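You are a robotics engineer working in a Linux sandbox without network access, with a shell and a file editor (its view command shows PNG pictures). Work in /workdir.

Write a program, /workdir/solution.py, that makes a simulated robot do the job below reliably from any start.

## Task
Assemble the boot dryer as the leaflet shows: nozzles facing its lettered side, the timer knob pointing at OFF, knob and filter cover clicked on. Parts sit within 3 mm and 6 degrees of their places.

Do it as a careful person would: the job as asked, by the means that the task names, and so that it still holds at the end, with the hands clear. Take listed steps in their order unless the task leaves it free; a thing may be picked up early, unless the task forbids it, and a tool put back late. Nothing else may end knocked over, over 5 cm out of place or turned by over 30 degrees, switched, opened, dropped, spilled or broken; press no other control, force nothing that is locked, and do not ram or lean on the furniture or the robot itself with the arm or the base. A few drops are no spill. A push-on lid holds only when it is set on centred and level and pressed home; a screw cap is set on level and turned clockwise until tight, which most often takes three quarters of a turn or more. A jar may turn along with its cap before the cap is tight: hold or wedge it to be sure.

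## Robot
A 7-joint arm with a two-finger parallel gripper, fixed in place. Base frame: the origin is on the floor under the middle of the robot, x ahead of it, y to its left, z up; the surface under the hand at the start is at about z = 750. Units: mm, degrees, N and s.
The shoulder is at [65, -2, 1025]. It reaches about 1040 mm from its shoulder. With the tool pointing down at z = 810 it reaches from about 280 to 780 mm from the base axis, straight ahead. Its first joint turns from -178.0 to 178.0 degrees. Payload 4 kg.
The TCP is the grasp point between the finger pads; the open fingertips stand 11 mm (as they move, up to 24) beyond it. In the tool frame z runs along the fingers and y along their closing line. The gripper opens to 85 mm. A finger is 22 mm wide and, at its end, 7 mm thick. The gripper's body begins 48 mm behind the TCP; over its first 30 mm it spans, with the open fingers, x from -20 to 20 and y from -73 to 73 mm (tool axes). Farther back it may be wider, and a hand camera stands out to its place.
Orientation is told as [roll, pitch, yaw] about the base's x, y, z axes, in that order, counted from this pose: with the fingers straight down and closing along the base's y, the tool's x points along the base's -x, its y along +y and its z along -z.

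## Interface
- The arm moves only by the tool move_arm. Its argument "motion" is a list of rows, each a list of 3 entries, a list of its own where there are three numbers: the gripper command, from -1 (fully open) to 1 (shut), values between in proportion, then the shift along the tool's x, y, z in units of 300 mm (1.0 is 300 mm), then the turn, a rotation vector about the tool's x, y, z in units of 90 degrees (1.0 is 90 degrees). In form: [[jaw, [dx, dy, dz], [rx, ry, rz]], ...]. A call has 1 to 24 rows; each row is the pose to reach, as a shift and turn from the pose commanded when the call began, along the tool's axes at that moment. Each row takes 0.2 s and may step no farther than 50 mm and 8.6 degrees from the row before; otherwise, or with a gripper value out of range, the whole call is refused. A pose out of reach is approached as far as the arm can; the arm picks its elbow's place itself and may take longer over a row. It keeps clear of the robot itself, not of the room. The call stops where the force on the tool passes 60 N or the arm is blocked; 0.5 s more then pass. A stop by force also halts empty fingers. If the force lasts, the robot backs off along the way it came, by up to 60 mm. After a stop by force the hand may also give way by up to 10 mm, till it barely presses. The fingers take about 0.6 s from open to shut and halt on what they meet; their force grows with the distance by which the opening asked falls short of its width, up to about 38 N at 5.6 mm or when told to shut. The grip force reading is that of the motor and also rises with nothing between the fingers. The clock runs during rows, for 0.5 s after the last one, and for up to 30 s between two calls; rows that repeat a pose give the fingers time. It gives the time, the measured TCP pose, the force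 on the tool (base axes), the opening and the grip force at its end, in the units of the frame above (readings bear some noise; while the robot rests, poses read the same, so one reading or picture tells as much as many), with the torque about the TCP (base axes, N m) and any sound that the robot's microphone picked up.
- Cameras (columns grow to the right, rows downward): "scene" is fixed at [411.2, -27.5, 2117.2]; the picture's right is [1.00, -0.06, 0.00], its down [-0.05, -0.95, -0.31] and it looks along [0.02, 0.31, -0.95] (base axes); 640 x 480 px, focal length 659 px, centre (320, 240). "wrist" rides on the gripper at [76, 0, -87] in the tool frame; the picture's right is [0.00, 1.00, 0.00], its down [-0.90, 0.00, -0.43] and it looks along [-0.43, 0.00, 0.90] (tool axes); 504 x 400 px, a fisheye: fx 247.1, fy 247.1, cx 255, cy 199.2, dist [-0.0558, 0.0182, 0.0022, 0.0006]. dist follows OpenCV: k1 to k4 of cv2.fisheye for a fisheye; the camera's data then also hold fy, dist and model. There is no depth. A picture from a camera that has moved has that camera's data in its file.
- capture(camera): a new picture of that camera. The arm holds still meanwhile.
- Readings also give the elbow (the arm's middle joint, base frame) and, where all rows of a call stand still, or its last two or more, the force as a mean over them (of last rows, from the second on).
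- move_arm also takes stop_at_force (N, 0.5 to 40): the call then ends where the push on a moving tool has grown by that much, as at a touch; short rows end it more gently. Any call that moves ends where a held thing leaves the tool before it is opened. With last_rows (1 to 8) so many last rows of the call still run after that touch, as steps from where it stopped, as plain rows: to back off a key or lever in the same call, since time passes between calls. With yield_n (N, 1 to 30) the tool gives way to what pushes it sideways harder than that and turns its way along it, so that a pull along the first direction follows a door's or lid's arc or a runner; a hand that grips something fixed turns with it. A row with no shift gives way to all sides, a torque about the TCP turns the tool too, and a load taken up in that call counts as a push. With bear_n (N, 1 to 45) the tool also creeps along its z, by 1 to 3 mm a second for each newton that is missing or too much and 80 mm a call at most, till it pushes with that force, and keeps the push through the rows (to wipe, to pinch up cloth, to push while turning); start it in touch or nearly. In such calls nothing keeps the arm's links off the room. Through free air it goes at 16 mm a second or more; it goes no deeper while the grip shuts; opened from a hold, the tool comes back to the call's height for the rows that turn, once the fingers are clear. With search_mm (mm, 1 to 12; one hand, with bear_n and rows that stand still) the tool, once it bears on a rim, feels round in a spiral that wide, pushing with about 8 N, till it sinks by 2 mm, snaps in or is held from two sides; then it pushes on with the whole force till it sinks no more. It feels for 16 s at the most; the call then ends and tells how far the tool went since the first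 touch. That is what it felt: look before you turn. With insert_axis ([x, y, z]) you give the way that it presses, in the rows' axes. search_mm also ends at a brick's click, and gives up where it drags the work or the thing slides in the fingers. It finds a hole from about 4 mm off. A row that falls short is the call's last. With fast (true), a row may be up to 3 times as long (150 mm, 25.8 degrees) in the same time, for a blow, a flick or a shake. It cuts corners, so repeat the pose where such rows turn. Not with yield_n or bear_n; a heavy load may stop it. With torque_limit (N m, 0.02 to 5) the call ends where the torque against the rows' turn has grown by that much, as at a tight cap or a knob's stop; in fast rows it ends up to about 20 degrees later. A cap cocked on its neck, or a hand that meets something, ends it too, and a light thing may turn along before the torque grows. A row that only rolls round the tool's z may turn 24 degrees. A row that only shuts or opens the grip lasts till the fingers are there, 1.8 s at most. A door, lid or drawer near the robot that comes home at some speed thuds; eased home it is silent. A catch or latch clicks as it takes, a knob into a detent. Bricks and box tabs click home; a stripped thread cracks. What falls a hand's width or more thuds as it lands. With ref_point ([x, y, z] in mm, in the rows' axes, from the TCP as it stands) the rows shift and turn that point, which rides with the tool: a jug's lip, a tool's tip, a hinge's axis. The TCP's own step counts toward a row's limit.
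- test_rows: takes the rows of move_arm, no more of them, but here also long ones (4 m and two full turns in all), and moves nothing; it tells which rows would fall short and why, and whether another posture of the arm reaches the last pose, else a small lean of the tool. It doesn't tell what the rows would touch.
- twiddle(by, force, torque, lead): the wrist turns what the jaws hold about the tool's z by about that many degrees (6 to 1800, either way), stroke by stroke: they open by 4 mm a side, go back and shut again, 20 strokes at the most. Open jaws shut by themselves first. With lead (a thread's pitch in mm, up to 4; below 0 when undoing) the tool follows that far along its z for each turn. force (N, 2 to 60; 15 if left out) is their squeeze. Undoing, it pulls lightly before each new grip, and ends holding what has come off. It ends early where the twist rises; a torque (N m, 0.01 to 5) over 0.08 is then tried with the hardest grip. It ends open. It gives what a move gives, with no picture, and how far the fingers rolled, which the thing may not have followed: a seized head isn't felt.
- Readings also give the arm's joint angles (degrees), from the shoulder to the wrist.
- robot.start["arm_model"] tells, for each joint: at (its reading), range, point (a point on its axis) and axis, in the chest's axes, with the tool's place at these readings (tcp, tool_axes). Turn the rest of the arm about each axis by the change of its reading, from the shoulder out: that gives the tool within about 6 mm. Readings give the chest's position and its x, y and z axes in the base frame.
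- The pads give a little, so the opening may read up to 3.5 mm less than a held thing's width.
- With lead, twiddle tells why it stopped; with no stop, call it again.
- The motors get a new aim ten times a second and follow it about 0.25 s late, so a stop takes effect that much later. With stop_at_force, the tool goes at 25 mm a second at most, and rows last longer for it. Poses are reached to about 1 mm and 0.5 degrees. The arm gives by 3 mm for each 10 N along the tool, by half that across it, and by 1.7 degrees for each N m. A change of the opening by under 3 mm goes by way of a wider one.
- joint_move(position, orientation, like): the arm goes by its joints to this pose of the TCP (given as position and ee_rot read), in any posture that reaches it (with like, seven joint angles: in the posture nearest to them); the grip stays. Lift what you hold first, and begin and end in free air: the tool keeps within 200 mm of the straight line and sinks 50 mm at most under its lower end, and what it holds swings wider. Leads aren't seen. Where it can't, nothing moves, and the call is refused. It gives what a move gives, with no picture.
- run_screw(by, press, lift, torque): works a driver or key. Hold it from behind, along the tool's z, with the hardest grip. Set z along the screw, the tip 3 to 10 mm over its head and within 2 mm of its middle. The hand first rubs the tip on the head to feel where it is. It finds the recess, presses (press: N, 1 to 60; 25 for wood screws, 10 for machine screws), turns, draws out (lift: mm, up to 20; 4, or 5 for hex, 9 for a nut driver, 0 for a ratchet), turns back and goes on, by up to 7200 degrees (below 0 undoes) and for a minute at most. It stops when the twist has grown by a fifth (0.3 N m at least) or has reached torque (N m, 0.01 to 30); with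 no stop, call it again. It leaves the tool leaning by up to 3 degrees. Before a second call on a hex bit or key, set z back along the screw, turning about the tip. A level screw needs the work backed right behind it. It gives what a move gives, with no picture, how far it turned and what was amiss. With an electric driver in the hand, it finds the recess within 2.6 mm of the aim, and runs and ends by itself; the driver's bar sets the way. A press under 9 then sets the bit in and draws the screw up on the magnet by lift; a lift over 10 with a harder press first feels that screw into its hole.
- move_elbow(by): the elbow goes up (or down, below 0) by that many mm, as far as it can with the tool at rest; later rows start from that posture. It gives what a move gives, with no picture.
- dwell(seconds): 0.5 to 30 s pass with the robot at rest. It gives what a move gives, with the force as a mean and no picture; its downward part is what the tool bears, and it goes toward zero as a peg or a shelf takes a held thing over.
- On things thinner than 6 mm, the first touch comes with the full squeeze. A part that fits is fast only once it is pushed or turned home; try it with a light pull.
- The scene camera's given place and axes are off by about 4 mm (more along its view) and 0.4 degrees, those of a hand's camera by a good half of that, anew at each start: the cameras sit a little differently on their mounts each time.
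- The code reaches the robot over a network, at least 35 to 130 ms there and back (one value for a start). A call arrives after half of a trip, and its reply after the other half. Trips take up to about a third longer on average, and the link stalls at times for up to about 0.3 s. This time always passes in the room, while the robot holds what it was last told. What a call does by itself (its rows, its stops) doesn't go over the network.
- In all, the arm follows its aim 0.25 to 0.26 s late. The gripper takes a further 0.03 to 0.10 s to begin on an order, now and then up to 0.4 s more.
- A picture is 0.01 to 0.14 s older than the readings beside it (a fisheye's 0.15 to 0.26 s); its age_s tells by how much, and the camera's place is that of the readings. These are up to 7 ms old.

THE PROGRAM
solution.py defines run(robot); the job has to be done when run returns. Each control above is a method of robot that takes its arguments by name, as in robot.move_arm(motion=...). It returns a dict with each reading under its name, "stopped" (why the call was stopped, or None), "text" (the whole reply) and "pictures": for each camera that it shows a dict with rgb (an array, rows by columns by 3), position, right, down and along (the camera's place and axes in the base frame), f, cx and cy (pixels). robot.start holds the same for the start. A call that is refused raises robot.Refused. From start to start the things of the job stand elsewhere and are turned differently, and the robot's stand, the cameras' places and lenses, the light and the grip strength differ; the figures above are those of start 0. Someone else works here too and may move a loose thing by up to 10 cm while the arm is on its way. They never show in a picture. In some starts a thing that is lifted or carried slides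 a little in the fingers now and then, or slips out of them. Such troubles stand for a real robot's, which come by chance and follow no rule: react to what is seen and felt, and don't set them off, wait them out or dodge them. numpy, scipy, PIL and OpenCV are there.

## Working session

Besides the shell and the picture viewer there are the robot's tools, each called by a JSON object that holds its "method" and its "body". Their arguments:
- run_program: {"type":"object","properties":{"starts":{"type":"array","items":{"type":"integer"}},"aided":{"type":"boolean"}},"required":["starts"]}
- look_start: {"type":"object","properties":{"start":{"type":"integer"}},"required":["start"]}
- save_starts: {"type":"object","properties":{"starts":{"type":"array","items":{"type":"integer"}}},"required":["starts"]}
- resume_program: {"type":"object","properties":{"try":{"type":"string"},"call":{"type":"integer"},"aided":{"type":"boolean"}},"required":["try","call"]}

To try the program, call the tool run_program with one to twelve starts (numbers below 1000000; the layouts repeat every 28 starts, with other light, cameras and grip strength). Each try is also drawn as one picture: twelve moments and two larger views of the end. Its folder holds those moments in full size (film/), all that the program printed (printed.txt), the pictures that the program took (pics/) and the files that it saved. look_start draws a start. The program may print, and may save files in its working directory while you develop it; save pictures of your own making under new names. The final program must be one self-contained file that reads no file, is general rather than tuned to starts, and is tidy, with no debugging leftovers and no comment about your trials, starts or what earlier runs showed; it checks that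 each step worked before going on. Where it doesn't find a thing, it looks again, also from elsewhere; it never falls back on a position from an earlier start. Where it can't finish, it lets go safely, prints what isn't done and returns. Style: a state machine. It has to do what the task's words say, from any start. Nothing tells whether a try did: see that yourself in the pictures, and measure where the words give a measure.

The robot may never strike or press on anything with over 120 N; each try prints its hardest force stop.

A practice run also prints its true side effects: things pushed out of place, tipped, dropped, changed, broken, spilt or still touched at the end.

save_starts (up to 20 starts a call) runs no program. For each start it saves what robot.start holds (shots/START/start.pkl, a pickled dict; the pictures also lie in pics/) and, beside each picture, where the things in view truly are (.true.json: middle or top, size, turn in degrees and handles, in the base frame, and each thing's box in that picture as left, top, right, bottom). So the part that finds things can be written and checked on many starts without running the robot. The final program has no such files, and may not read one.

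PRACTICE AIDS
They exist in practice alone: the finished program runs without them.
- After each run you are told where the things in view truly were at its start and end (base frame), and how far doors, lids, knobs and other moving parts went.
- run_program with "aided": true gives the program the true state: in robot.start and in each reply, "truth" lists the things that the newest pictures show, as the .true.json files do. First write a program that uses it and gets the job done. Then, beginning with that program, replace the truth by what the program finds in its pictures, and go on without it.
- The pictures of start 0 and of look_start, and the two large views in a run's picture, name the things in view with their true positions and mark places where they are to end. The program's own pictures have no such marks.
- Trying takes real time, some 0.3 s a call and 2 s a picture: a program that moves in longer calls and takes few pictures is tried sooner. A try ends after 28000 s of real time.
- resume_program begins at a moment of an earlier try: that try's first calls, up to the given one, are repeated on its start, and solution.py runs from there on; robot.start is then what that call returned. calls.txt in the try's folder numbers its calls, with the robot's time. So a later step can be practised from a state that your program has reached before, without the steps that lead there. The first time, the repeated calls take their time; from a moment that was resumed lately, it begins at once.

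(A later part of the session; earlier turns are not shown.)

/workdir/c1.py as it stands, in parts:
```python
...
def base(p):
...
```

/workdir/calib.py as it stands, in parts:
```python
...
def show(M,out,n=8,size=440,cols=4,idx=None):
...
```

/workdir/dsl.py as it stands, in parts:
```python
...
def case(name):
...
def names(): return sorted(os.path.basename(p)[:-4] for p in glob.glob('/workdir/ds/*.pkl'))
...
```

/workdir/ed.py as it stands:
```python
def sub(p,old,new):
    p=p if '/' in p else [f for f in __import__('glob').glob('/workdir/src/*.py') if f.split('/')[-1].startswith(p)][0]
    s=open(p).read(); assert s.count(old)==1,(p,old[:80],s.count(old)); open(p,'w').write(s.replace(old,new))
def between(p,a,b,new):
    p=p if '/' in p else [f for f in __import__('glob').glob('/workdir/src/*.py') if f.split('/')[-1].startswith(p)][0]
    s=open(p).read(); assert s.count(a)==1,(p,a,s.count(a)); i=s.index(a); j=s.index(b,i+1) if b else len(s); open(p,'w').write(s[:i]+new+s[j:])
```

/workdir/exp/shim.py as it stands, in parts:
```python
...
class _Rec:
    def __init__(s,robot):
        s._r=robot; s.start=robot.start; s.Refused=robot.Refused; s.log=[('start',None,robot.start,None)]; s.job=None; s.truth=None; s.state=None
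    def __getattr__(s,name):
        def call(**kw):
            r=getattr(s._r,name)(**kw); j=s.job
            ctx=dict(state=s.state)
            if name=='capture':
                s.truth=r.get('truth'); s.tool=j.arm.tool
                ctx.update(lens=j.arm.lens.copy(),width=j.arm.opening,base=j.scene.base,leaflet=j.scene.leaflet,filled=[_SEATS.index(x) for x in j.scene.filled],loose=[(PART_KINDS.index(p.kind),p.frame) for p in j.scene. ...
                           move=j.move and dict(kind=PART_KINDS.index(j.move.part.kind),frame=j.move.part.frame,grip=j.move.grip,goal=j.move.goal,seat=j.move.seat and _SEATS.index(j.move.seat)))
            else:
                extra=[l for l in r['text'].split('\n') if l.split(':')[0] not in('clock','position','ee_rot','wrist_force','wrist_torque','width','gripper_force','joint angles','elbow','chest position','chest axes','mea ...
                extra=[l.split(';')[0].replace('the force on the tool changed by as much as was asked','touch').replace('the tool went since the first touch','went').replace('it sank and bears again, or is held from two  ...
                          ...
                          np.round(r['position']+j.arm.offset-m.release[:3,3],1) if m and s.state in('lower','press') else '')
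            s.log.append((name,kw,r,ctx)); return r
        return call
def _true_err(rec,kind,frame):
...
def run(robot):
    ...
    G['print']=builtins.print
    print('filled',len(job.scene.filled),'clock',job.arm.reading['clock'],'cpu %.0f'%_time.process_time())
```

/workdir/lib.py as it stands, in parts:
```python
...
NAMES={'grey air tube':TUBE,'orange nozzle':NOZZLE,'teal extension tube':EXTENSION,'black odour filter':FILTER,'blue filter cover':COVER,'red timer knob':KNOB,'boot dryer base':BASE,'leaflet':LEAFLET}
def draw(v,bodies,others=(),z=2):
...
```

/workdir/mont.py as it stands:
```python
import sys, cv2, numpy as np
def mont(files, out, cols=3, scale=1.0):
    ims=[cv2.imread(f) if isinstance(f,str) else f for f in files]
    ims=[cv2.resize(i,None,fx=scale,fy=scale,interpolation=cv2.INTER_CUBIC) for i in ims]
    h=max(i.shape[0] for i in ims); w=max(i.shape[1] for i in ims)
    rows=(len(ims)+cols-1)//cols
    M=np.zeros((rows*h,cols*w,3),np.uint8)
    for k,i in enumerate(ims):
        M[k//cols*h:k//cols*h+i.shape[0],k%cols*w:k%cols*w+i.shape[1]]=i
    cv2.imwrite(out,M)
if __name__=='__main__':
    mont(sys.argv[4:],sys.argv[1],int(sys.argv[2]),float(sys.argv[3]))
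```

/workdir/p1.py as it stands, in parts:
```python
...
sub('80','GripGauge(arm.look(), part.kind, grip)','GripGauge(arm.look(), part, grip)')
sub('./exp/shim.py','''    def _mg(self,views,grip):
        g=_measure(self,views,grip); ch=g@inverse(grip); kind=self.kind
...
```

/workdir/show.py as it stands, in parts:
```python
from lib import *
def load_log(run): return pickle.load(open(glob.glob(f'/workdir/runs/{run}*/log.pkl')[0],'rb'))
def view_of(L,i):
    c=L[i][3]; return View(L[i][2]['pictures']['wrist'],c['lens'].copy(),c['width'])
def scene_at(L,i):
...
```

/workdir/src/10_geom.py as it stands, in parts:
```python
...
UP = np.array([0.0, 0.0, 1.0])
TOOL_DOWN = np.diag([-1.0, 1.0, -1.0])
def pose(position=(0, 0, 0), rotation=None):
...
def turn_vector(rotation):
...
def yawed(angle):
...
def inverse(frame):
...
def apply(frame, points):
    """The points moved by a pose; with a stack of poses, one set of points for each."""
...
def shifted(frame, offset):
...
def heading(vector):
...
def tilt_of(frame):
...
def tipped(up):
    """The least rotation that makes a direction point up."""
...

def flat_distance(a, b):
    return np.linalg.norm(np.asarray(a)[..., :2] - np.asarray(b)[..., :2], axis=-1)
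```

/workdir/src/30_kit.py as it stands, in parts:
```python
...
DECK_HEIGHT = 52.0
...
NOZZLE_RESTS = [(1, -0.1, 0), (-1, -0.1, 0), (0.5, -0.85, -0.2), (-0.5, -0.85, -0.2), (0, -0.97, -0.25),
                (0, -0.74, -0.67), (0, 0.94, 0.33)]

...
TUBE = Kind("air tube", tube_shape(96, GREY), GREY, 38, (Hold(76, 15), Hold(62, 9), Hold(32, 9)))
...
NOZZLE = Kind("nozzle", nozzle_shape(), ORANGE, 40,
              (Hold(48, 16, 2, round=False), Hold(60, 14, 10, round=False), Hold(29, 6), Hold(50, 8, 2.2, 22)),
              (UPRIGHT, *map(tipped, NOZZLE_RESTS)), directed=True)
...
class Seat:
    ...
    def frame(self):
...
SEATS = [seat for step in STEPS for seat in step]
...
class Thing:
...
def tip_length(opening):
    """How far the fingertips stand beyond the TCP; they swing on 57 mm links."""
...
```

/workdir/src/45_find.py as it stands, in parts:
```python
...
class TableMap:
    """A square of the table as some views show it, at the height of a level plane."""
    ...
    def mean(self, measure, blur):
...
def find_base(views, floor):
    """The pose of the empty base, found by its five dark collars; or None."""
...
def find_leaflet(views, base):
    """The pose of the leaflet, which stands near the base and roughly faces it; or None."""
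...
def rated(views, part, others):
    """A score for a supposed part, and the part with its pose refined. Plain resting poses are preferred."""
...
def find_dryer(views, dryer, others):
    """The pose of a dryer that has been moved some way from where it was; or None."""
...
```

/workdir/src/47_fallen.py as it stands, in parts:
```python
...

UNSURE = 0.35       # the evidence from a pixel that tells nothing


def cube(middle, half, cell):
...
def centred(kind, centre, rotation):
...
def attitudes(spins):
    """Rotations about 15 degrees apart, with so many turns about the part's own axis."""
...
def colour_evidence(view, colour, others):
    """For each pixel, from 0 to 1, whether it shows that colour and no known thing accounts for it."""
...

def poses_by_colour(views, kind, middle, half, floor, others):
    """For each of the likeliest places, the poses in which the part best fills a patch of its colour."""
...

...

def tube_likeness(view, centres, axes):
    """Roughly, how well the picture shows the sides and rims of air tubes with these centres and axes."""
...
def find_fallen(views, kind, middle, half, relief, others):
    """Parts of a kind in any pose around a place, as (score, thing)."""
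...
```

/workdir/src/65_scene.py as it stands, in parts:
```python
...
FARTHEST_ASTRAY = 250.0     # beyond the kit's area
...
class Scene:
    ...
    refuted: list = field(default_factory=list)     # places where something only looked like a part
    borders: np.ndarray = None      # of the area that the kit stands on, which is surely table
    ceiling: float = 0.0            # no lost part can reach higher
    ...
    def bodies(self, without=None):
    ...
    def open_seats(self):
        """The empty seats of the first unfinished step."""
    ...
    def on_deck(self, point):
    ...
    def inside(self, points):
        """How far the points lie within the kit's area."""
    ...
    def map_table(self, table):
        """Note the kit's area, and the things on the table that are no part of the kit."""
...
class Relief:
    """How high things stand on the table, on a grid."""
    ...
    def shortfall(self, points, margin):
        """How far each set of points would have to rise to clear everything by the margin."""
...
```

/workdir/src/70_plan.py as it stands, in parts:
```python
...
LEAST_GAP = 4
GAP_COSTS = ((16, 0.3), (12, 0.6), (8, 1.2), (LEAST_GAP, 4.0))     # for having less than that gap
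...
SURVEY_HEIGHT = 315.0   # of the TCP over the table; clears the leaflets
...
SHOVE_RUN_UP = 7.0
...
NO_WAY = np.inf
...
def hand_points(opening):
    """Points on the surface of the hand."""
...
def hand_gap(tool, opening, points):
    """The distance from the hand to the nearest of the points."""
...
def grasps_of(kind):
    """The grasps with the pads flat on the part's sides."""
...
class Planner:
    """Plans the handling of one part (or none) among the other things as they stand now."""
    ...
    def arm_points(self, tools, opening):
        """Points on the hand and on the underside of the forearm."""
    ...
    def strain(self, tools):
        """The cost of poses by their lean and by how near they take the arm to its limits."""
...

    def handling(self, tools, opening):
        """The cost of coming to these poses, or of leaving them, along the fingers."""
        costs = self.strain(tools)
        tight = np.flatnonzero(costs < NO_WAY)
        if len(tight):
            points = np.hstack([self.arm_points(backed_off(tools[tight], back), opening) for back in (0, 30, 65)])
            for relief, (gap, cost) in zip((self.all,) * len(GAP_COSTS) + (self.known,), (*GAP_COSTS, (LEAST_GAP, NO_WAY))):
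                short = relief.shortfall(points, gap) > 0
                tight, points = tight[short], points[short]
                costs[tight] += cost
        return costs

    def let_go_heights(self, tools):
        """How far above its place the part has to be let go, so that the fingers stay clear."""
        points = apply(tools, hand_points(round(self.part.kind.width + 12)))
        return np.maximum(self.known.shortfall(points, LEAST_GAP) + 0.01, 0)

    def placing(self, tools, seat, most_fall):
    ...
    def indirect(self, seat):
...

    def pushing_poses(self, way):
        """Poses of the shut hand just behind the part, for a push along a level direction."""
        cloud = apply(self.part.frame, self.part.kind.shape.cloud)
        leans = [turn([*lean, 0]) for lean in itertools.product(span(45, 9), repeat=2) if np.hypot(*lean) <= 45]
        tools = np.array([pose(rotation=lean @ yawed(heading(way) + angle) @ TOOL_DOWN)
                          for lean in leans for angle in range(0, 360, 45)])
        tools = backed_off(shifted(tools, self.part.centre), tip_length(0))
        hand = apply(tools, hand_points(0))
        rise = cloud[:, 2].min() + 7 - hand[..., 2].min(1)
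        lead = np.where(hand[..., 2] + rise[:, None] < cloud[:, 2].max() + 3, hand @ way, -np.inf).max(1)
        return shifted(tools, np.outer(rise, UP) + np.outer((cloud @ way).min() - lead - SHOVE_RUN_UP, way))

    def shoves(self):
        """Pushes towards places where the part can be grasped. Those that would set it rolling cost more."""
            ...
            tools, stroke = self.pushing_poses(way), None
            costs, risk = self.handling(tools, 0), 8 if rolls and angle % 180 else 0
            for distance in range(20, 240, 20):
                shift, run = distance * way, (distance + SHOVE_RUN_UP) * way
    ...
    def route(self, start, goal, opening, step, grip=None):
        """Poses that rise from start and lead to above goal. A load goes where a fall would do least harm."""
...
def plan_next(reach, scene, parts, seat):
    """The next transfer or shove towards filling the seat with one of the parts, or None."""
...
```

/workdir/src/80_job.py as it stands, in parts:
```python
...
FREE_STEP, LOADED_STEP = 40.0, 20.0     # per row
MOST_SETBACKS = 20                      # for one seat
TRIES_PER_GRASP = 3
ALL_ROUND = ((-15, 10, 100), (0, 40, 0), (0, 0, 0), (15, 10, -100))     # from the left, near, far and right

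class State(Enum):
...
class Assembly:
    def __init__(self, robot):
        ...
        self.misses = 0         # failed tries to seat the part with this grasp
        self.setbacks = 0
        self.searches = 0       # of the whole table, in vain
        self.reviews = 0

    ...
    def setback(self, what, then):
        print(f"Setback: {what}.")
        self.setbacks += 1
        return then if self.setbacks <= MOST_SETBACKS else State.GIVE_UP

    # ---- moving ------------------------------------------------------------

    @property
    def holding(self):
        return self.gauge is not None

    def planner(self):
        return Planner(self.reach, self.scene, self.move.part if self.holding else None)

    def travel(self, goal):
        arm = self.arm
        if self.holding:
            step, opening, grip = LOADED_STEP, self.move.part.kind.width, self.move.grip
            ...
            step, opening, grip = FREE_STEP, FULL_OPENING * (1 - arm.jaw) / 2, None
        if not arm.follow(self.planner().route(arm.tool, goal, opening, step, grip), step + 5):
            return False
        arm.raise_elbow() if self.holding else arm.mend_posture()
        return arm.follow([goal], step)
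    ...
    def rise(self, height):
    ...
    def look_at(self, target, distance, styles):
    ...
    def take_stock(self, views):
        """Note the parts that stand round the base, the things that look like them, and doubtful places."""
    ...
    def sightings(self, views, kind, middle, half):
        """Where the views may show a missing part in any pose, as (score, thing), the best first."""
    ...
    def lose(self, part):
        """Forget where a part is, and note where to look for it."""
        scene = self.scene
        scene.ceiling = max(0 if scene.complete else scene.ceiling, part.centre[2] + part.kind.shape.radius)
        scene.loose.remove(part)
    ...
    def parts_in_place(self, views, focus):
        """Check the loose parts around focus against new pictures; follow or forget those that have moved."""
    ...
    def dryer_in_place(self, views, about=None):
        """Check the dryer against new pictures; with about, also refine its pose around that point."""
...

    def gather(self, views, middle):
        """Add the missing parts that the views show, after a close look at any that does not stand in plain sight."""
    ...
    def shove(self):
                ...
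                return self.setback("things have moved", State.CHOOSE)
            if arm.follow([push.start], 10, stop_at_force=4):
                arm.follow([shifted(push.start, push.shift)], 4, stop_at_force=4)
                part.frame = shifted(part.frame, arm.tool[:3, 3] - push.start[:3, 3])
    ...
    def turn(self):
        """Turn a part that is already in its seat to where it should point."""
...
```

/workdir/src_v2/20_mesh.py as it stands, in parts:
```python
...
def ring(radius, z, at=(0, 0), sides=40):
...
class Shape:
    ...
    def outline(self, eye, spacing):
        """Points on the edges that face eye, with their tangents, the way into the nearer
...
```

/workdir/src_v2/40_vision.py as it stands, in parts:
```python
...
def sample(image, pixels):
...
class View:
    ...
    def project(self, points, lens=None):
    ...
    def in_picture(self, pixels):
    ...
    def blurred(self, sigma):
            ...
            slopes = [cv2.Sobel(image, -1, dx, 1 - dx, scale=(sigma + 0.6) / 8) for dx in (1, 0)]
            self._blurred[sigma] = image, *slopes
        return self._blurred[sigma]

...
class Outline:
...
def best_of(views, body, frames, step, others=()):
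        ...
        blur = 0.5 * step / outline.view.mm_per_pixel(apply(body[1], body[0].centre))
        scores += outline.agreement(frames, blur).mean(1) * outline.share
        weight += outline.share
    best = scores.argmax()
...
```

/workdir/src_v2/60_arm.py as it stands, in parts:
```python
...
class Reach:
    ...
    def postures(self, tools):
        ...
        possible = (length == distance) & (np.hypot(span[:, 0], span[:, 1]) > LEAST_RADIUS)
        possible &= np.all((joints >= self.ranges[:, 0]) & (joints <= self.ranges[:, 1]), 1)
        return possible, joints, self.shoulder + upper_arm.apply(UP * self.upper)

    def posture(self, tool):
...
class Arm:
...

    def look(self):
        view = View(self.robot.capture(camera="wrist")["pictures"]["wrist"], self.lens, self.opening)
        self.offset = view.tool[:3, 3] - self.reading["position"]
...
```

```bash
cd /workdir && cp -r src src_v3 && cat lib.py | head -12 && (OMP_NUM_THREADS=1 timeout 500 python t22.py orange > tmp/orange_base.txt 2>&1 &) ; cat > t33.py <<'E'
from show import *
import resource
def peak(s): print(s,resource.getrusage(resource.RUSAGE_SELF).ru_maxrss//1024,'MB','%.0fs'%time.process_time(),flush=True)
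if not os.path.exists('tmp/small.pkl'):
    L=load_log('021_start38'); I=[i for i,e in enumerate(L) if e[0]=='capture' and e[3]['state']=='survey']; pickle.dump(L[:I[-1]+6],open('tmp/small.pkl','wb')); sys.exit()
L=pickle.load(open('tmp/small.pkl','rb')); peak('load')
I=[i for i,e in enumerate(L) if e[0]=='capture' and e[3]['state']=='survey']; c=L[I[-1]][3]; c=next(e[3] for e in L[I[-1]+1:] if e[0]=='capture')
V=[View(L[i][2]['pictures']['wrist'],c['lens'].copy(),L[i][3]['width']) for i in I[:7]]
class R: start=L[0][2]; Refused=Exception
job=Assembly(R); job.scene=sc=Scene(c['base'],c['leaflet']); find_base(V[-1:],750); peak('base'); find_leaflet(V[:4],sc.base); peak('leaflet')
fx=sc.bodies(); job.take_stock(V); peak('stock'); sc.map_table(TableMap(V,sc.base[:3,3],520,sc.floor,fx)); peak('map')
for s in (SEATS[0],SEATS[3],SEATS[-1]):
    m=plan_next(job.reach,sc,[p for p in sc.loose if p.kind is s.kind],s); peak('plan %s %d %.3f'%(s.kind.name,len(grasps_of(s.kind).tools),m.cost))
    P=Planner(job.reach,sc,m.part); m2=P.indirect(s); peak('indirect %.3f'%m2.cost)
    P.route(m.pick,m.hover,38,20,m.grip); peak('route')
for k in (TUBE,NOZZLE): job.sightings(V[:4],k,sc.base[:3,3],260); peak('sight')
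find_dryer(V[:2],sc.dryer,[]); peak('dryer')
E
sed -i '1a import os' t33.py; OMP_NUM_THREADS=1 python t33.py; OMP_NUM_THREADS=1 timeout 500 python t33.py
```

```text
import glob,pickle,time,sys,os
for f in sorted(glob.glob("/workdir/src/[1-8]*.py")): exec(compile(open(f).read(),f,'exec'))
from mont import mont
NAMES={'grey air tube':TUBE,'orange nozzle':NOZZLE,'teal extension tube':EXTENSION,'black odour filter':FILTER,'blue filter cover':COVER,'red timer knob':KNOB,'boot dryer base':BASE,'leaflet':LEAFLET}
def draw(v,bodies,others=(),z=2):
    im=cv2.resize(np.clip(v.rgb[:,:,::-1],0,255).astype(np.uint8),None,fx=z,fy=z,interpolation=cv2.INTER_CUBIC)
    for body in bodies:
      for o in outlines([v],body,[b for b in others if b[1] is not body[1]]):
        e=o.edges(1.5)
        for q,k in zip(o.pixels,e): cv2.circle(im,tuple(np.round((q+.5)*z-.5).astype(int)),1,(0,255,0) if abs(k)<1 else (255,0,255),-1)
    return im
load 93 MB 0s
base 145 MB 0s
leaflet 328 MB 7s
stock 414 MB 13s
map 414 MB 13s
plan odour filter 2592 3.851 552 MB 14s
indirect 8.704 565 MB 17s
route 565 MB 17s
plan air tube 1896 0.638 586 MB 19sTraceback (most recent call last):
  File "/workdir/t33.py", line 15, in <module>
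    P=Planner(job.reach,sc,m.part); m2=P.indirect(s); peak('indirect %.3f'%m2.cost)
                                       ~~~~~~~~~~^^^
  File "/workdir/src/70_plan.py", line 254, in indirect
    return self.to_table(grasps_of(self.part.kind), *self.picking(self.part.frame), self.costs_onward(seat))
                                                                                    ~~~~~~~~~~~~~~~~~^^^^^^
  File "/workdir/src/70_plan.py", line 227, in costs_onward
    by_table = (np.take_along_axis(costs, kin, 1) + onward[:, None]).min(0)
                ~~~~~~~~~~~~~~~~~~^^^^^^^^^^^^^^^
    axis = normalize_axis_index(axis, arr.ndim)
numpy.exceptions.AxisError: axis 1 is out of bounds for array of dimension 1
```

```bash
cd /workdir && sed -n 60,120p src/20_mesh.py; cat tmp/orange_base.txt
```

```text
    @cached_property
    def cloud(self):
        """Points spread over the surface, for clearance checks."""
        spacing = 4.0 if self.radius < 100 else 7.0
        points = []
        for a, b, c, d in self.quads:
            across = max(np.linalg.norm(b - a), np.linalg.norm(c - d))
            s = np.linspace(0, 1, int(across / spacing) + 2)[:, None, None]
            t = np.linspace(0, 1, int(np.linalg.norm(d - a) / spacing) + 2)[None, :, None]
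            points.append(((a + s * (b - a)) * (1 - t) + (d + s * (c - d)) * t).reshape(-1, 3))
        points = np.vstack(points)
        points = points[np.argsort(-points[:, 2])]
        return points[np.unique(np.round(points / spacing), axis=0, return_index=True)[1]]

    def facing(self, eye):
        return np.sum(self.normals * (eye - self.middles), 1) > 0

    def outline(self, eye, spacing):
        """Points on the edges that face eye, with their tangents, the way into the nearer
        band, its colour, the colour step towards it, and whether they stand against the backdrop."""
        front = self.facing(eye)
        a, b = self.faces.T
        near, far = np.where(front[a], a, b), np.where(front[a], b, a)
        outer = (front[a] != front[b]) & np.any(self.colours[far] != HOLE, 1)
        step = self.colours[near] - np.where(outer[:, None], BACKDROP, self.colours[far])
        keep = np.flatnonzero(front[near] & (np.nan_to_num(np.abs(step)).max(1) > 0))
        span = self.ends[keep, 1] - self.ends[keep, 0]
        run = np.r_[0, np.cumsum(np.linalg.norm(span, axis=1))]
        along = np.arange(spacing / 2, run[-1], spacing)
        index = np.searchsorted(run, along, side="right") - 1
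        share = (along - run[index]) / np.diff(run)[index]
        edge = keep[index]
        points = self.ends[edge, 0] + span[index] * share[:, None]
        inward = unit(self.middles[near[edge]] - self.ends[edge].mean(1))
        return points, unit(span[index]), inward, self.colours[near[edge]], step[edge], outer[edge]

    def hides(self, eye, points):
        """Which of the points lie behind this shape as seen from eye."""
        rays = points - eye
        reach = np.linalg.norm(rays, axis=1)
        rays = rays / reach[:, None]
        hidden = np.zeros(len(points), bool)
        near = np.linalg.norm(np.cross(rays, self.centre - eye), axis=1) < self.radius
        if near.any():
            front = self.facing(eye)
            corners, normals = self.quads[front] - eye, self.normals[front]
            inside = np.ones((near.sum(), len(corners)), bool)
            for k in range(4):
                inside &= rays[near] @ np.cross(corners[:, k - 1], corners[:, k]).T <= 1e-9
            ray, face = np.nonzero(inside)
            ray = np.flatnonzero(near)[ray]
            slope = np.minimum(np.sum(rays[ray] * normals[face], 1), -1e-9)
            depth = np.sum(corners[face, 0] * normals[face], 1) / slope
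            hidden[ray[depth < reach[ray] - 3]] = True
        return hidden


17_531 oran [241  39  19] 89 | ok 0.64 e2.8/90  | near 0.14/43 | false 0.19  5s
17_567 oran [288   7  19] 89 | ok 0.68 e2.1/90  | near 0.17/5 | false 0.17  5s
29_292 oran [-58 193  21] 90 | ok 0.62 e2.2/90 P  | false 0.14  3s
31_306 oran [-158 -185   27] 127 | MISS | near 0.34/66 | false 0.12  3s
31_570 oran [146  13  18] 71 | ok 0.75 e2.0/71  | near 0.31/58 | false 0.20  5s
```

```bash
cd /workdir && cat > e1.py <<'E'
from ed import *
# memory
sub('10','''def flat_distance(a, b):''','''def in_batches(function, items, size=128):
    """function(items), worked out piecemeal to spare memory."""
    return np.concatenate([function(items[k:k + size]) for k in range(0, len(items), size)] or [np.zeros(0)])


def flat_distance(a, b):''')
sub('40','''            self._blurred[sigma] = image, *slopes
''','''            self._blurred = dict([*self._blurred.items()][-2:] + [(sigma, (image, *slopes))])
''')
sub('40','''        scores += outline.agreement(frames, blur).mean(1) * outline.share
''','''        scores += in_batches(lambda some: outline.agreement(some, blur).mean(1), frames) * outline.share
''')
between('70','''    def handling(self, tools, opening):''','''    def let_go_heights''','''    def handling(self, tools, opening):
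        """The cost of coming to these poses, or of leaving them, along the fingers."""
        def tightness(some):
            costs, tight = np.zeros(len(some)), np.arange(len(some))
            points = np.hstack([self.arm_points(backed_off(some, back), opening) for back in (0, 30, 65)])
            for relief, gap, cost in [(self.all, *limit) for limit in GAP_COSTS] + [(self.known, LEAST_GAP, NO_WAY)]:
                short = relief.shortfall(points, gap) > 0
                tight, points = tight[short], points[short]
                costs[tight] += cost
            return costs

        costs = self.strain(tools)
        fair = costs < NO_WAY
        costs[fair] += in_batches(tightness, tools[fair])
        return costs

''')
# the wrist must not be wound past its stop
sub('60','''        possible &= np.all((joints >= self.ranges[:, 0]) & (joints <= self.ranges[:, 1]), 1)
''','''        possible &= np.all((joints >= self.ranges[:, 0]) & (joints <= self.ranges[:, 1]), 1)
        possible &= np.abs(joints[:, 4] + joints[:, 6]) < self.ranges[6, 1]
''')
sub('60','''    def look(self):
''','''    @property
    def tangled(self):
        """Whether the joints have drifted far from the elbow-up posture."""
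        return np.abs(self.reach.posture(self.tool)[1] - self.reading["joint angles"]).max() > 60

    def look(self):
''')
between('80','''        if not arm.follow(self.planner().route(''','''        arm.raise_elbow() if''','''        while not arm.follow(self.planner().route(arm.tool, goal, opening, step, grip), step + 5):
            if not may_untangle or not arm.tangled:
                return False
            self.rise(max(self.scene.floor + SURVEY_HEIGHT - arm.tool[2, 3], 0))
            arm.jump(self.reach.attainable(arm.tool))
            may_untangle = False
''')
sub('80','''    def travel(self, goal):
        arm = self.arm
''','''    def travel(self, goal):
        arm, may_untangle = self.arm, True
''')
# shoves
between('70','''    def pushing_poses(self, way):''','''    def shoves(self):''','''    def pushing_poses(self, way):
        """Poses of the shut hand with its tips just behind the part, for a push along a level direction."""
        centre, cloud = self.part.centre, apply(self.part.frame, self.part.kind.shape.cloud)
        in_line = cloud[np.abs((cloud - centre) @ np.cross(UP, way)) < 12]
        behind = centre + way * (((in_line - centre) @ way).min() - SHOVE_RUN_UP - 10)
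        leans = [turn([*lean, 0]) for lean in itertools.product(span(45, 9), repeat=2) if np.hypot(*lean) <= 45]
        tools = np.array([pose(behind, lean @ yawed(heading(way) + angle) @ TOOL_DOWN)
                          for lean in leans for angle in range(0, 360, 45)])
        tools = backed_off(tools, tip_length(0))
        tools = shifted(tools, np.outer(cloud[:, 2].min() + 7 - apply(tools, hand_points(0))[..., 2].min(1), UP))
        return tools[[min(hand_gap(backed_off(tool, back), 0, cloud[::2]) for back in (0, 25)) > 3 for tool in tools]]

''')
sub('70','''            costs, risk = self.handling(tools, 0), 8 if rolls and angle % 180 else 0
''','''            if not len(tools):
                continue
            tried = sum(flat_distance(tools[0, :3, 3], place) < 30 for place in self.scene.shoved_from)
            costs, risk = self.handling(tools, 0), 4 * tried + (8 if rolls and angle % 180 else 0)
''')
sub('65','''    borders: np.ndarray''','''    shoved_from: list = field(default_factory=list)
    borders: np.ndarray''')
sub('80','''            if arm.follow([push.start], 10, stop_at_force=4):
''','''            self.scene.shoved_from.append(push.start[:3, 3])
            if arm.follow([push.start], 10, stop_at_force=4):
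''')
# bounded effort
sub('80','''MOST_SETBACKS = 20                      # for one seat
''','''MOST_SETBACKS = 20                      # for one seat
MOST_SETBACKS_IN_ALL = 60
''')
sub('80','''        self.setbacks = 0
        self.searches = 0       # of the whole table, in vain
''','''        self.setbacks = 0       # since the last part was fitted
        self.all_setbacks = 0
        self.swept = False      # the whole table has been searched, and a part is still missing
        self.searches = 0       # in vain, for the part that is needed next
''')
sub('80','''        self.setbacks += 1
        return then if self.setbacks <= MOST_SETBACKS else State.GIVE_UP
''','''        self.setbacks += 1
        self.all_setbacks += 1
        return State.GIVE_UP if self.setbacks > MOST_SETBACKS or self.all_setbacks > MOST_SETBACKS_IN_ALL else then
''')
between('80','''        scene = self.scene
        around = [apply''','''    def gather(''','''        def found():
            return any(part.kind is kind for part in scene.loose)

        scene, visited = self.scene, []
        kind = scene.open_seats()[0].kind
        around = [apply(scene.base, yawed(angle) @ (radius, 0, 0)) for radius in (220, 420) for angle in range(0, 360, 45)]
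        around.sort(key=lambda place: flat_distance(place, self.hints[0] if self.hints else scene.base[:3, 3]))
        hinted = len(self.hints)
        for count, place in enumerate(self.hints + around + [scene.base[:3, 3]]):
            if scene.complete or self.swept and found() and count >= hinted:
                break
            target = np.r_[place[:2], scene.floor + DECK_HEIGHT * scene.on_deck(place)]
            reachable = scene.inside(target) > -FARTHEST_ASTRAY * 0.7 and 200 < flat_distance(target, self.reach.shoulder) < 1000
            if not reachable or any(flat_distance(target, other) < 90 for other in visited):
                continue
            visited.append(target)
            if views := self.look_at(target, 320 - 60 * self.searches, ALL_ROUND):
                if not self.dryer_in_place(views):
                    return State.FIND_DRYER
                self.parts_in_place(views, target)
                self.gather(views, target)
        self.hints, self.swept = [], not scene.complete
        if found():
            return State.CHOOSE
        self.searches += 1
        return self.setback(f"the {kind.name} was not found", State.SEARCH if self.searches < 2 else State.GIVE_UP)

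''')
sub('./exp/shim.py','''            r=getattr(s._r,name)(**kw); j=s.job
''','''            if len(s.log)>1100: raise RuntimeError('call limit')
            r=getattr(s._r,name)(**kw); j=s.job
''')
sub('./exp/shim.py','''            s.log.append((name,kw,r,ctx)); return r
''','''            keep=r
            if name=='capture':
                import io; from PIL import Image as _I; b=io.BytesIO(); _I.fromarray(np.asarray(r['pictures']['wrist']['rgb'],np.uint8)).save(b,'PNG',compress_level=1)
                open('pics.bin','ab').write(b.getvalue()); keep=dict(r,pictures={'wrist':dict(r['pictures']['wrist'],rgb=None,png=(s.at,len(b.getvalue())))}); s.at+=len(b.getvalue())
            s.log.append((name,kw,keep,ctx)); return r
''')
sub('./exp/shim.py','''s.truth=None; s.state=None''','''s.truth=None; s.state=None; s.at=0''')
sub('./exp/shim.py',''''cpu %.0f'%_time.process_time())''',''''cpu %.0f'%_time.process_time(),'MB',__import__('resource').getrusage(0).ru_maxrss//1024)''')
sub('./show.py','''def load_log(run): return pickle.load(open(glob.glob(f'/workdir/runs/{run}*/log.pkl')[0],'rb'))
''','''class _Pic(dict):
    def __getitem__(s,k):
        if k!='rgb': return dict.__getitem__(s,k)
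        f=open(s['file'],'rb'); f.seek(s['png'][0]); return cv2.imdecode(np.frombuffer(f.read(s['png'][1]),np.uint8),1)[:,:,::-1]
def load_log(run):
    p=(glob.glob(f'/workdir/runs/{run}/log.pkl') or glob.glob(f'/workdir/runs/{run}*/log.pkl'))[0]; L=pickle.load(open(p,'rb'))
    for e in L:
        if e[0]=='capture' and 'png' in e[2]['pictures']['wrist']: e[2]['pictures']['wrist']=_Pic(e[2]['pictures']['wrist'],file=p[:-7]+'pics.bin')
    return L
''')
sub('./t33.py','''m2=P.indirect(s);''','''m2=P.indirect(s) if P.spots else m;''')
E
python e1.py && OMP_NUM_THREADS=1 timeout 500 python t33.py; cat mk3.py dsl.py; ls ds | wc -l; df -h /workdir | tail -1; ls runs | cut -c1-3 | uniq -c
```

```text
load 93 MB 0s
base 144 MB 0s
leaflet 242 MB 6s
stock 317 MB 12s
map 317 MB 12s
plan odour filter 2592 3.851 352 MB 13s
indirect 8.704 352 MB 16s
route 352 MB 16s
plan air tube 1896 0.638 439 MB 17s
indirect 0.638 439 MB 17s
route 439 MB 17s
plan nozzle 1114 2.396 439 MB 20s
indirect 6.778 439 MB 21s
route 439 MB 21s
sight 439 MB 36s
sight 439 MB 40s
dryer 439 MB 47s
# python mk3.py RUN : save the first two view groups of each search as ds/RUN_start_idx.pkl
from show import *
for p in sorted(glob.glob(f'runs/{sys.argv[1]}*/log.pkl')):
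    run=p.split('/')[1]; L=pickle.load(open(p,'rb')); i=1
    while i<len(L):
        if L[i][3]['state']!='search': i+=1; continue
        j=i
        while j<len(L) and L[j][3]['state']=='search': j+=1
        I=[k for k in range(i,j) if L[k][0]=='capture'][:12]; i=j
        if not I: continue
        c=L[I[0]][3]; sc=scene_at(L,I[0]); truth={}
        for k in I:
            for t in L[k][2]['truth']:
                if t['name'] in NAMES and NAMES[t['name']] in PART_KINDS: truth[(t['name'],*np.round(np.array(t['centre'])/6))]=t
        known=[p_.centre for p_ in sc.loose]+[apply(sc.place_of(s),s.kind.shape.centre) for s in sc.filled]
        lost=[t for t in truth.values() if min([np.linalg.norm(t['centre']-q) for q in known]+[99])>14 or t['tilt']>8]
        prev=next(L[k] for k in range(I[0]-1,0,-1) if L[k][3]['state']!='search' and L[k][0]!='capture')
        pickle.dump(dict(pics=[(L[k][2]['pictures']['wrist'],L[k][3]['width']) for k in I],ctx=c,lost=lost,start={k:v for k,v in L[0][2].items() if k not in('pictures','truth')},at=prev[2]['position']),open(f'ds/{run[:3]}_{run[9:]}_{I[0]:03d}.pkl','wb'))
from show import *
np.set_printoptions(suppress=True,linewidth=200,precision=1)
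from scipy.spatial import ConvexHull
def case(name):
    d=pickle.load(open(f'/workdir/ds/{name}.pkl','rb')); c=d['ctx']
    d['views']=[View(p,c['lens'].copy(),w) for p,w in d['pics']]
    d['scene']=Scene(c['base'],c['leaflet'],[Thing(PART_KINDS[k],f) for k,f in c['loose']],[SEATS[k] for k in c['filled']]); d['kind']=PART_KINDS[c['move']['kind']] if c['move'] else None
    return d
def names(): return sorted(os.path.basename(p)[:-4] for p in glob.glob('/workdir/ds/*.pkl'))
def crop(v,point,half=45,z=3,bodies=()):
    im=draw(v,bodies,(),z); u=((v.project(np.asarray(point,float))+.5)*z).astype(int); h=half*z
    im=cv2.copyMakeBorder(im,h,h,h,h,0); u=np.clip(u,0,v.size*z); return im[u[1]:u[1]+2*h,u[0]:u[0]+2*h].copy()
79
/dev/vda        252G  3.8G   78G   5% /
      1 004
      1 005
      1 006
      1 007
      1 008
      1 009
      2 010
      8 011
      1 012
      1 013
      1 014
      1 015
      6 016
     12 017
     12 018
     12 019
     12 020
     12 021
```

```bash
cd /workdir && sed -i 's/L=pickle.load(open(p,.rb.)); i=1/L=load_log(run); i=1/; s/pics=\[(L\[k\]\[2\]\[.pictures.\]\[.wrist.\],/pics=[({**L[k][2]["pictures"]["wrist"],"rgb":L[k][2]["pictures"]["wrist"]["rgb"]},/' mk3.py && OMP_NUM_THREADS=1 timeout 500 python mk3.py 019; OMP_NUM_THREADS=1 timeout 300 python mk3.py 018; ls ds | wc -l; cat > t34.py <<'E'
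from dsl import *
for n in names():
    d=case(n)
    if d['kind'] is NOZZLE: print(n,[(apply(inverse(d['scene'].base),t['centre']).round().tolist(),t['tilt']) for t in d['lost'] if NAMES[t['name']] is NOZZLE])
E
OMP_NUM_THREADS=1 python t34.py
```

```text
84
020_11_154 []
020_17_531 [([255.0, -19.0, 19.0], 89), ([36.0, 7.0, 225.0], 32), ([241.0, 39.0, 19.0], 89)]
020_17_567 [([276.0, 91.0, 23.0], 98), ([36.0, 3.0, 224.0], 33), ([288.0, 7.0, 19.0], 89)]
020_3_221 []
021_29_292 [([-58.0, 193.0, 21.0], 90)]
021_31_306 [([-158.0, -185.0, 27.0], 127)]
021_31_570 [([-158.0, -184.0, 27.0], 127), ([146.0, 13.0, 18.0], 71)]
021_31_803 [([-158.0, -184.0, 27.0], 127), ([146.0, 13.0, 18.0], 71)]
```

```bash
cd /workdir && cat > e2.py <<'E'
from ed import *
between('47','''def poses_by_colour(''','''def tube_likeness''','''def halos(shape, rotations, sight):
    """For each rotation, points just outside the outline that the shape has along a line of sight."""
    ways = ring(1.0, 0.0, sides=12) @ tipped(sight)
    corners = (shape.corners[::4] - shape.centre) @ np.swapaxes(rotations, 1, 2)
    return np.take_along_axis(corners, (corners @ ways.T).argmax(1)[..., None], 1) + 6 * ways


def poses_by_colour(views, kind, middle, half, floor, others):
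    """For each of the likeliest places, the poses in which the part best fills a patch of its colour."""
    def coloured(points):
        pixels = [view.project(points) for view in views]
        return np.float32([np.where(view.in_picture(at), sample(image, at), UNSURE)
                           for view, image, at in zip(views, evidence, pixels)])

    def means(volume, points):
        """For each shift and each set of points around the middle of the volume, its mean there."""
        strides = np.array(volume.strides) // volume.itemsize
        cells = np.int32((points / cell).round() @ strides) + volume.size // 2
        return np.array([volume.ravel()[cells + int(shift @ strides / cell)].mean(1) for shift in shifts])

    evidence = [colour_evidence(view, kind.colour, others) for view in views]
    shape, cell = kind.shape, 3.0
    grid = np.meshgrid(middle[0] + span(half, 6), middle[1] + span(half, 6), floor + np.arange(6, 270, 6))
    space = np.stack(grid, -1)
    blobs = gaussian_filter(coloured(space).mean(0), shape.radius / 20, mode="nearest")
    rotations = attitudes(24 if kind is NOZZLE else 1)
    points = (shape.cloud[::len(shape.cloud) // 50] - shape.centre) @ np.swapaxes(rotations, 1, 2)
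    shifts = cube(0, 12, 2 * cell if kind is NOZZLE else cell).reshape(-1, 3)
    for _ in range(4):
        place = space.reshape(-1, 3)[blobs.argmax()]
        if blobs.max() < 0.8 * UNSURE:
            return
        blobs[np.linalg.norm(space - place, axis=-1) < 1.3 * shape.radius] = 0
        nearby = cube(place, shape.radius + 24, cell)
        volumes = coloured(nearby)
        scores = means(volumes.mean(0) * (nearby[..., 2] > floor - 4), points)
        for view, volume in zip(views, volumes):
            scores -= HALO_WEIGHT * means(volume, halos(shape, rotations, view.eye - place)) / len(views)
        yield [centred(kind, place + shifts[scores[:, k].argmax()], rotations[k])
               for k in np.argsort(-scores.max(0))[:40]]


''')
sub('47','''UNSURE = 0.35       # the evidence from a pixel that tells nothing
''','''UNSURE = 0.35       # the evidence from a pixel that tells nothing
HALO_WEIGHT = 0.5   # of a part's colour outside its outline, against that inside
''')
E
python e2.py && (OMP_NUM_THREADS=1 timeout 500 python t31.py &  OMP_NUM_THREADS=1 timeout 500 python t22.py orange; wait)
```

```text
17_531 oran [255 -19  19] 89 | ok 0.65 e2.4/90  | near 0.48/80 | false 0.15  6s
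316 [(0.37, 61, [0.57, 0.67, 0.48], True), (0.34, 67, [0.81, 0.43, 0.39], True), (0.31, 67, [0.84, 0.37, 0.39], True)]
329 [(0.27, 88, [-0.49, 0.87, 0.04], True), (0.25, 79, [-0.37, 0.91, 0.2], True), (0.24, 61, [0.59, 0.65, 0.49], True)]
381 [(0.5, 127, [-0.43, -0.67, -0.6], True), (0.47, 127, [-0.39, -0.7, -0.6], True), (0.33, 123, [0.33, -0.76, -0.55], True), (0.23, 30, [-0.45, -0.23, 0.86], True)]
17_567 oran [288   7  19] 89 | ok 0.68 e2.1/90   | false 0.18  6s
29_292 oran [-58 193  21] 90 | ok 0.62 e2.2/90 P    4s
31_306 oran [-158 -185   27] 127 | MISS | near 0.38/61   4s
31_570 oran [146  13  18] 71 | ok 0.75 e2.0/71   | false 0.24  5s
31_803 oran [146  13  18] 71 | ok 0.27 e3.7/71  | near 0.39/51 | false 0.23  5s
```

```bash
cd /workdir && cat > t35.py <<'E'
from show import *
np.set_printoptions(suppress=True,linewidth=200,precision=2)
L=load_log('021_start31'); ims=[]; p=np.array([45,502,777.]); good=None
for hi in (381,316,329):
    I=[i for i in range(hi) if L[i][0]=='capture'][-4:]; V=[view_of(L,i) for i in I]; sc=scene_at(L,I[0]); sc.loose=[p for p in sc.loose if tilt_of(p.frame)<5]; O=sc.bodies()
    F=sorted(find_fallen(V,NOZZLE,p,60,Relief(sc,sc.points()),O),key=lambda f:-f[0])
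    if good is None: good=F[0][1]; print(good.centre,[t['centre'] for t in L[I[0]][2]['truth'] if t.get('tilt',0)>100])
    g=Thing(NOZZLE,fit(V,good.body,pose(good.centre),[4,4,4,8,8,8],O,(4,3,2,1.5)),True)
    print(hi,rated(V,good,O)[0],rated(V,g,O)[0],g.centre,g.frame[2,:3],[np.round(quality([v],g.body,O),2) for v in V])
    S=next(poses_by_colour(V,NOZZLE,p,60,sc.floor,O)); print([(round(np.linalg.norm(turn_vector(s@inverse(g.frame)))),round(np.linalg.norm(apply(s,NOZZLE.shape.centre)-g.centre))) for s in S])
    for v in V:
      for B in ([g.body],):
        im=draw(v,B,O,4); u=((v.project(p)+.5)*4).astype(int); h=170
        im=cv2.copyMakeBorder(im,h,h,h,h,0); u=np.clip(u,0,v.size*4); ims.append(im[u[1]:u[1]+2*h,u[0]:u[0]+2*h].copy())
mont(ims,'/workdir/v/a.png',4,1)
E
OMP_NUM_THREADS=1 timeout 500 python t35.py
```

```text
[ 45.05 503.84 777.16] [[45.0, 502.0, 777.0]]
381 0.4842129631043372 0.4667247745799034 [ 45.66 504.02 777.85] [-0.39 -0.69 -0.6 ] [array([0., 0.]), array([0., 0.]), array([0.57, 0.81]), array([0.6 , 0.69])]
[(48, 12), (41, 16), (35, 12), (172, 18), (61, 12), (75, 10), (147, 18), (30, 16), (142, 18), (16, 12), (162, 18), (174, 12), (126, 12), (159, 18), (26, 18), (23, 16), (141, 18), (112, 12), (159, 12), (173, 12), (155, 18), (175, 18), (145, 12), (80, 12), (68, 12), (56, 18), (68, 14), (170, 14), (113, 18), (70, 14), (172, 12), (128, 14), (166, 12), (159, 16), (67, 12), (163, 14), (140, 10), (173, 10), (30, 12), (172, 18)]
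316 0.6059998794594179 0.6004693363600466 [ 45.11 503.49 776.78] [-0.38 -0.7  -0.61] [array([0.7, 1. ]), array([0.66, 1.  ]), array([0.69, 1.  ]), array([0.64, 1.  ])]
[(166, 10), (171, 10), (158, 10), (143, 9), (174, 10), (162, 10), (160, 10), (158, 10), (156, 9), (156, 9), (172, 10), (179, 9), (173, 10), (150, 10), (155, 9), (171, 10), (114, 9), (36, 10), (161, 9), (89, 10), (126, 10), (160, 10), (57, 10), (127, 9), (175, 9), (174, 10), (161, 13), (175, 10), (112, 10), (58, 10), (173, 10), (162, 10), (132, 9), (168, 9), (155, 11), (166, 10), (172, 10), (100, 10), (101, 9), (38, 9)]
329 0.6233432259298516 0.6233008220507323 [ 44.71 503.36 776.75] [-0.38 -0.7  -0.61] [array([0.73, 1.  ]), array([0.67, 1.  ]), array([0.68, 1.  ]), array([0.72, 1.  ])]
[(158, 8), (174, 8), (36, 10), (143, 8), (155, 8), (179, 8), (162, 10), (175, 10), (171, 10), (156, 10), (163, 8), (126, 8), (27, 10), (172, 8), (171, 8), (166, 8), (161, 8), (161, 8), (167, 8), (172, 8), (127, 8), (57, 10), (162, 10), (156, 8), (157, 8), (149, 10), (172, 8), (155, 10), (24, 10), (94, 10), (173, 10), (47, 10), (166, 10), (172, 8), (160, 10), (158, 10), (114, 8), (159, 8), (62, 10), (180, 8)]
```

View /workdir/v/a.png

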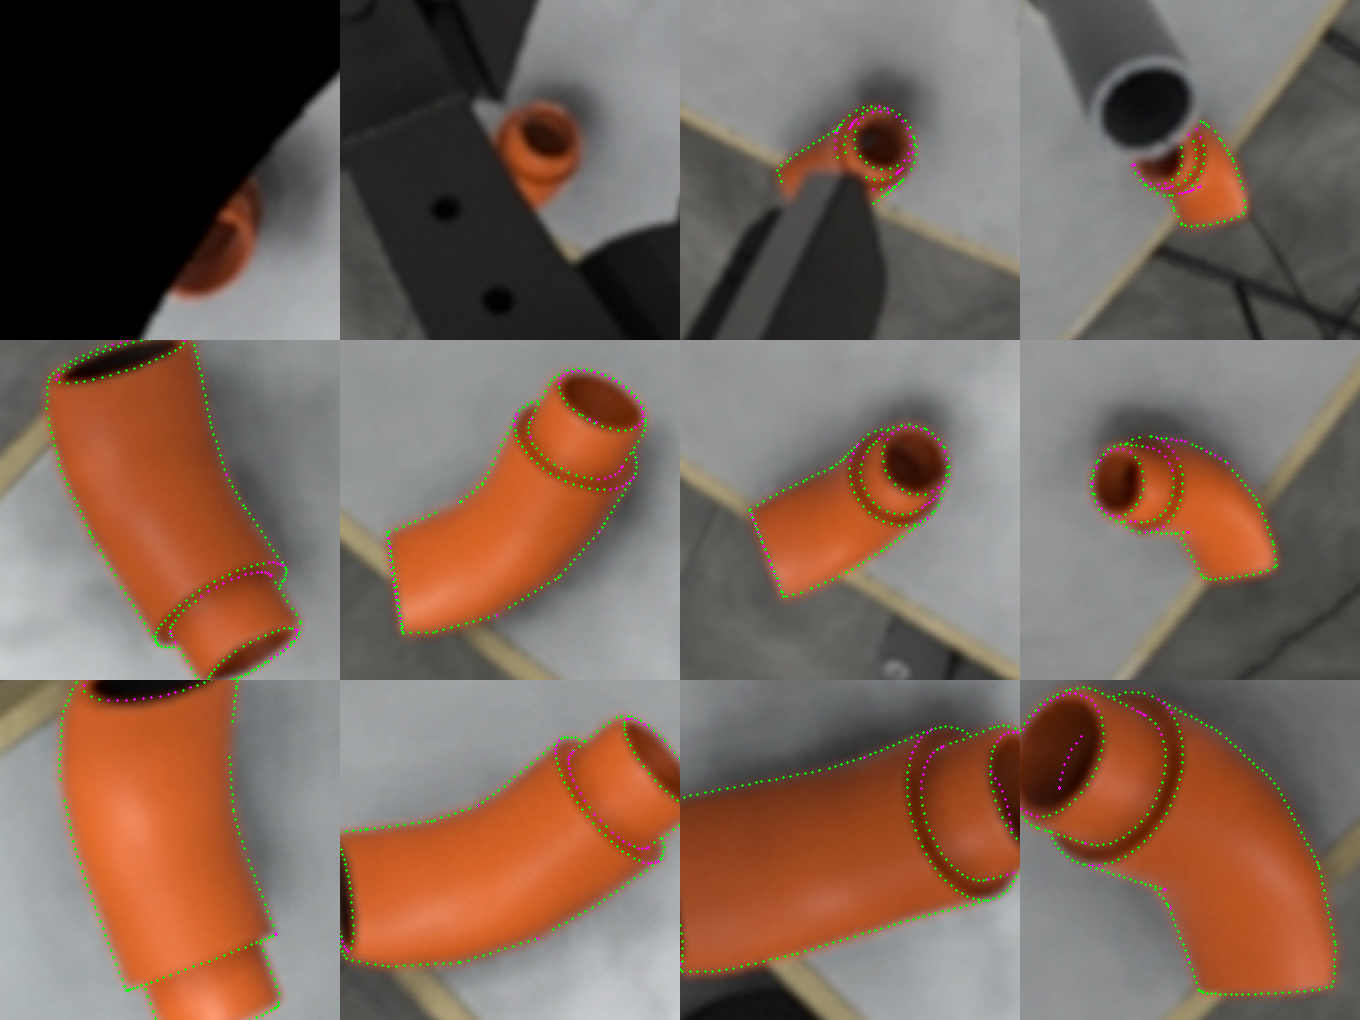

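```bash
cd /workdir && python - <<'E'
from ed import *
sub('47','''floor + np.arange(6, 270, 6))''','''floor + np.arange(0.4 * shape.radius, 270, 6))''')
sub('47','''    grid = np.meshgrid(middle[0] + span(half, 6), middle[1] + span(half, 6), floor + np.arange(0.4 * shape.radius, 270, 6))
    space = np.stack(grid, -1)
''','''    heights = floor + np.arange(0.4 * shape.radius, 270, 6)
    space = np.stack(np.meshgrid(middle[0] + span(half, 6), middle[1] + span(half, 6), heights), -1)
''')
sub('30','''(0, -0.74, -0.67), (0, 0.94, 0.33)]''','''(0.4, -0.7, -0.6), (-0.4, -0.7, -0.6), (0, -0.74, -0.67), (0, 0.94, 0.33)]''')
E
(OMP_NUM_THREADS=1 timeout 500 python t35.py | cut -c1-250 &  OMP_NUM_THREADS=1 timeout 500 python t22.py orange; wait)
```

```text
17_531 oran [255 -19  19] 89 | ok 0.65 e2.4/90     6s
[ 45.15 503.7  777.38] [[45.0, 502.0, 777.0]]
381 0.5055627332514223 0.466666021347855 [ 45.71 503.95 777.88] [-0.39 -0.7  -0.6 ] [array([0., 0.]), array([0., 0.]), array([0.55, 0.82]), array([0.6 , 0.69])]
[(16, 8), (36, 7), (34, 13), (8, 3), (48, 7), (23, 7), (155, 13), (26, 4), (30, 6), (61, 5), (44, 6), (30, 7), (26, 8), (68, 7), (28, 13), (39, 4), (41, 7), (163, 13), (159, 7), (53, 4), (59, 12), (25, 3), (13, 8), (40, 7), (83, 7), (33, 13), (26, 3)
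316 0.6351250940760782 0.601512873018098 [ 45.1  503.49 776.8 ] [-0.37 -0.7  -0.61] [array([0.7, 1. ]), array([0.67, 1.  ]), array([0.69, 1.  ]), array([0.65, 1.  ])]
[(16, 2), (25, 2), (38, 2), (9, 2), (13, 5), (25, 2), (174, 2), (168, 2), (18, 2), (179, 2), (36, 5), (143, 2), (27, 2), (179, 2), (24, 2), (25, 2), (166, 2), (30, 2), (168, 2), (173, 2), (161, 2), (178, 6), (114, 2), (174, 2), (171, 9), (75, 2), (17
329 0.6650125882341384 0.6273255673410385 [ 44.71 503.39 776.78] [-0.38 -0.7  -0.61] [array([0.72, 1.  ]), array([0.66, 1.  ]), array([0.68, 1.  ]), array([0.71, 1.  ])]
[(13, 2), (16, 2), (25, 2), (174, 2), (25, 2), (39, 2), (36, 5), (177, 6), (27, 5), (9, 2), (178, 6), (167, 2), (179, 2), (172, 6), (179, 2), (168, 2), (30, 2), (179, 2), (24, 5), (174, 6), (167, 2), (158, 7), (155, 7), (172, 2), (18, 2), (142, 2), (
17_567 oran [288   7  19] 89 | ok 0.69 e2.1/90     5s
29_292 oran [-58 193  21] 90 | ok 0.61 e2.2/90 P    3s
31_306 oran [-158 -185   27] 127 | ok 0.63 e2.1/127  | near 0.36/61   4s
31_570 oran [146  13  18] 71 | ok 0.74 e2.0/71  | near 0.31/58 | false 0.20  5s
31_803 oran [146  13  18] 71 | ok 0.28 e3.7/71  | near 0.35/55 | false 0.18  5s
```

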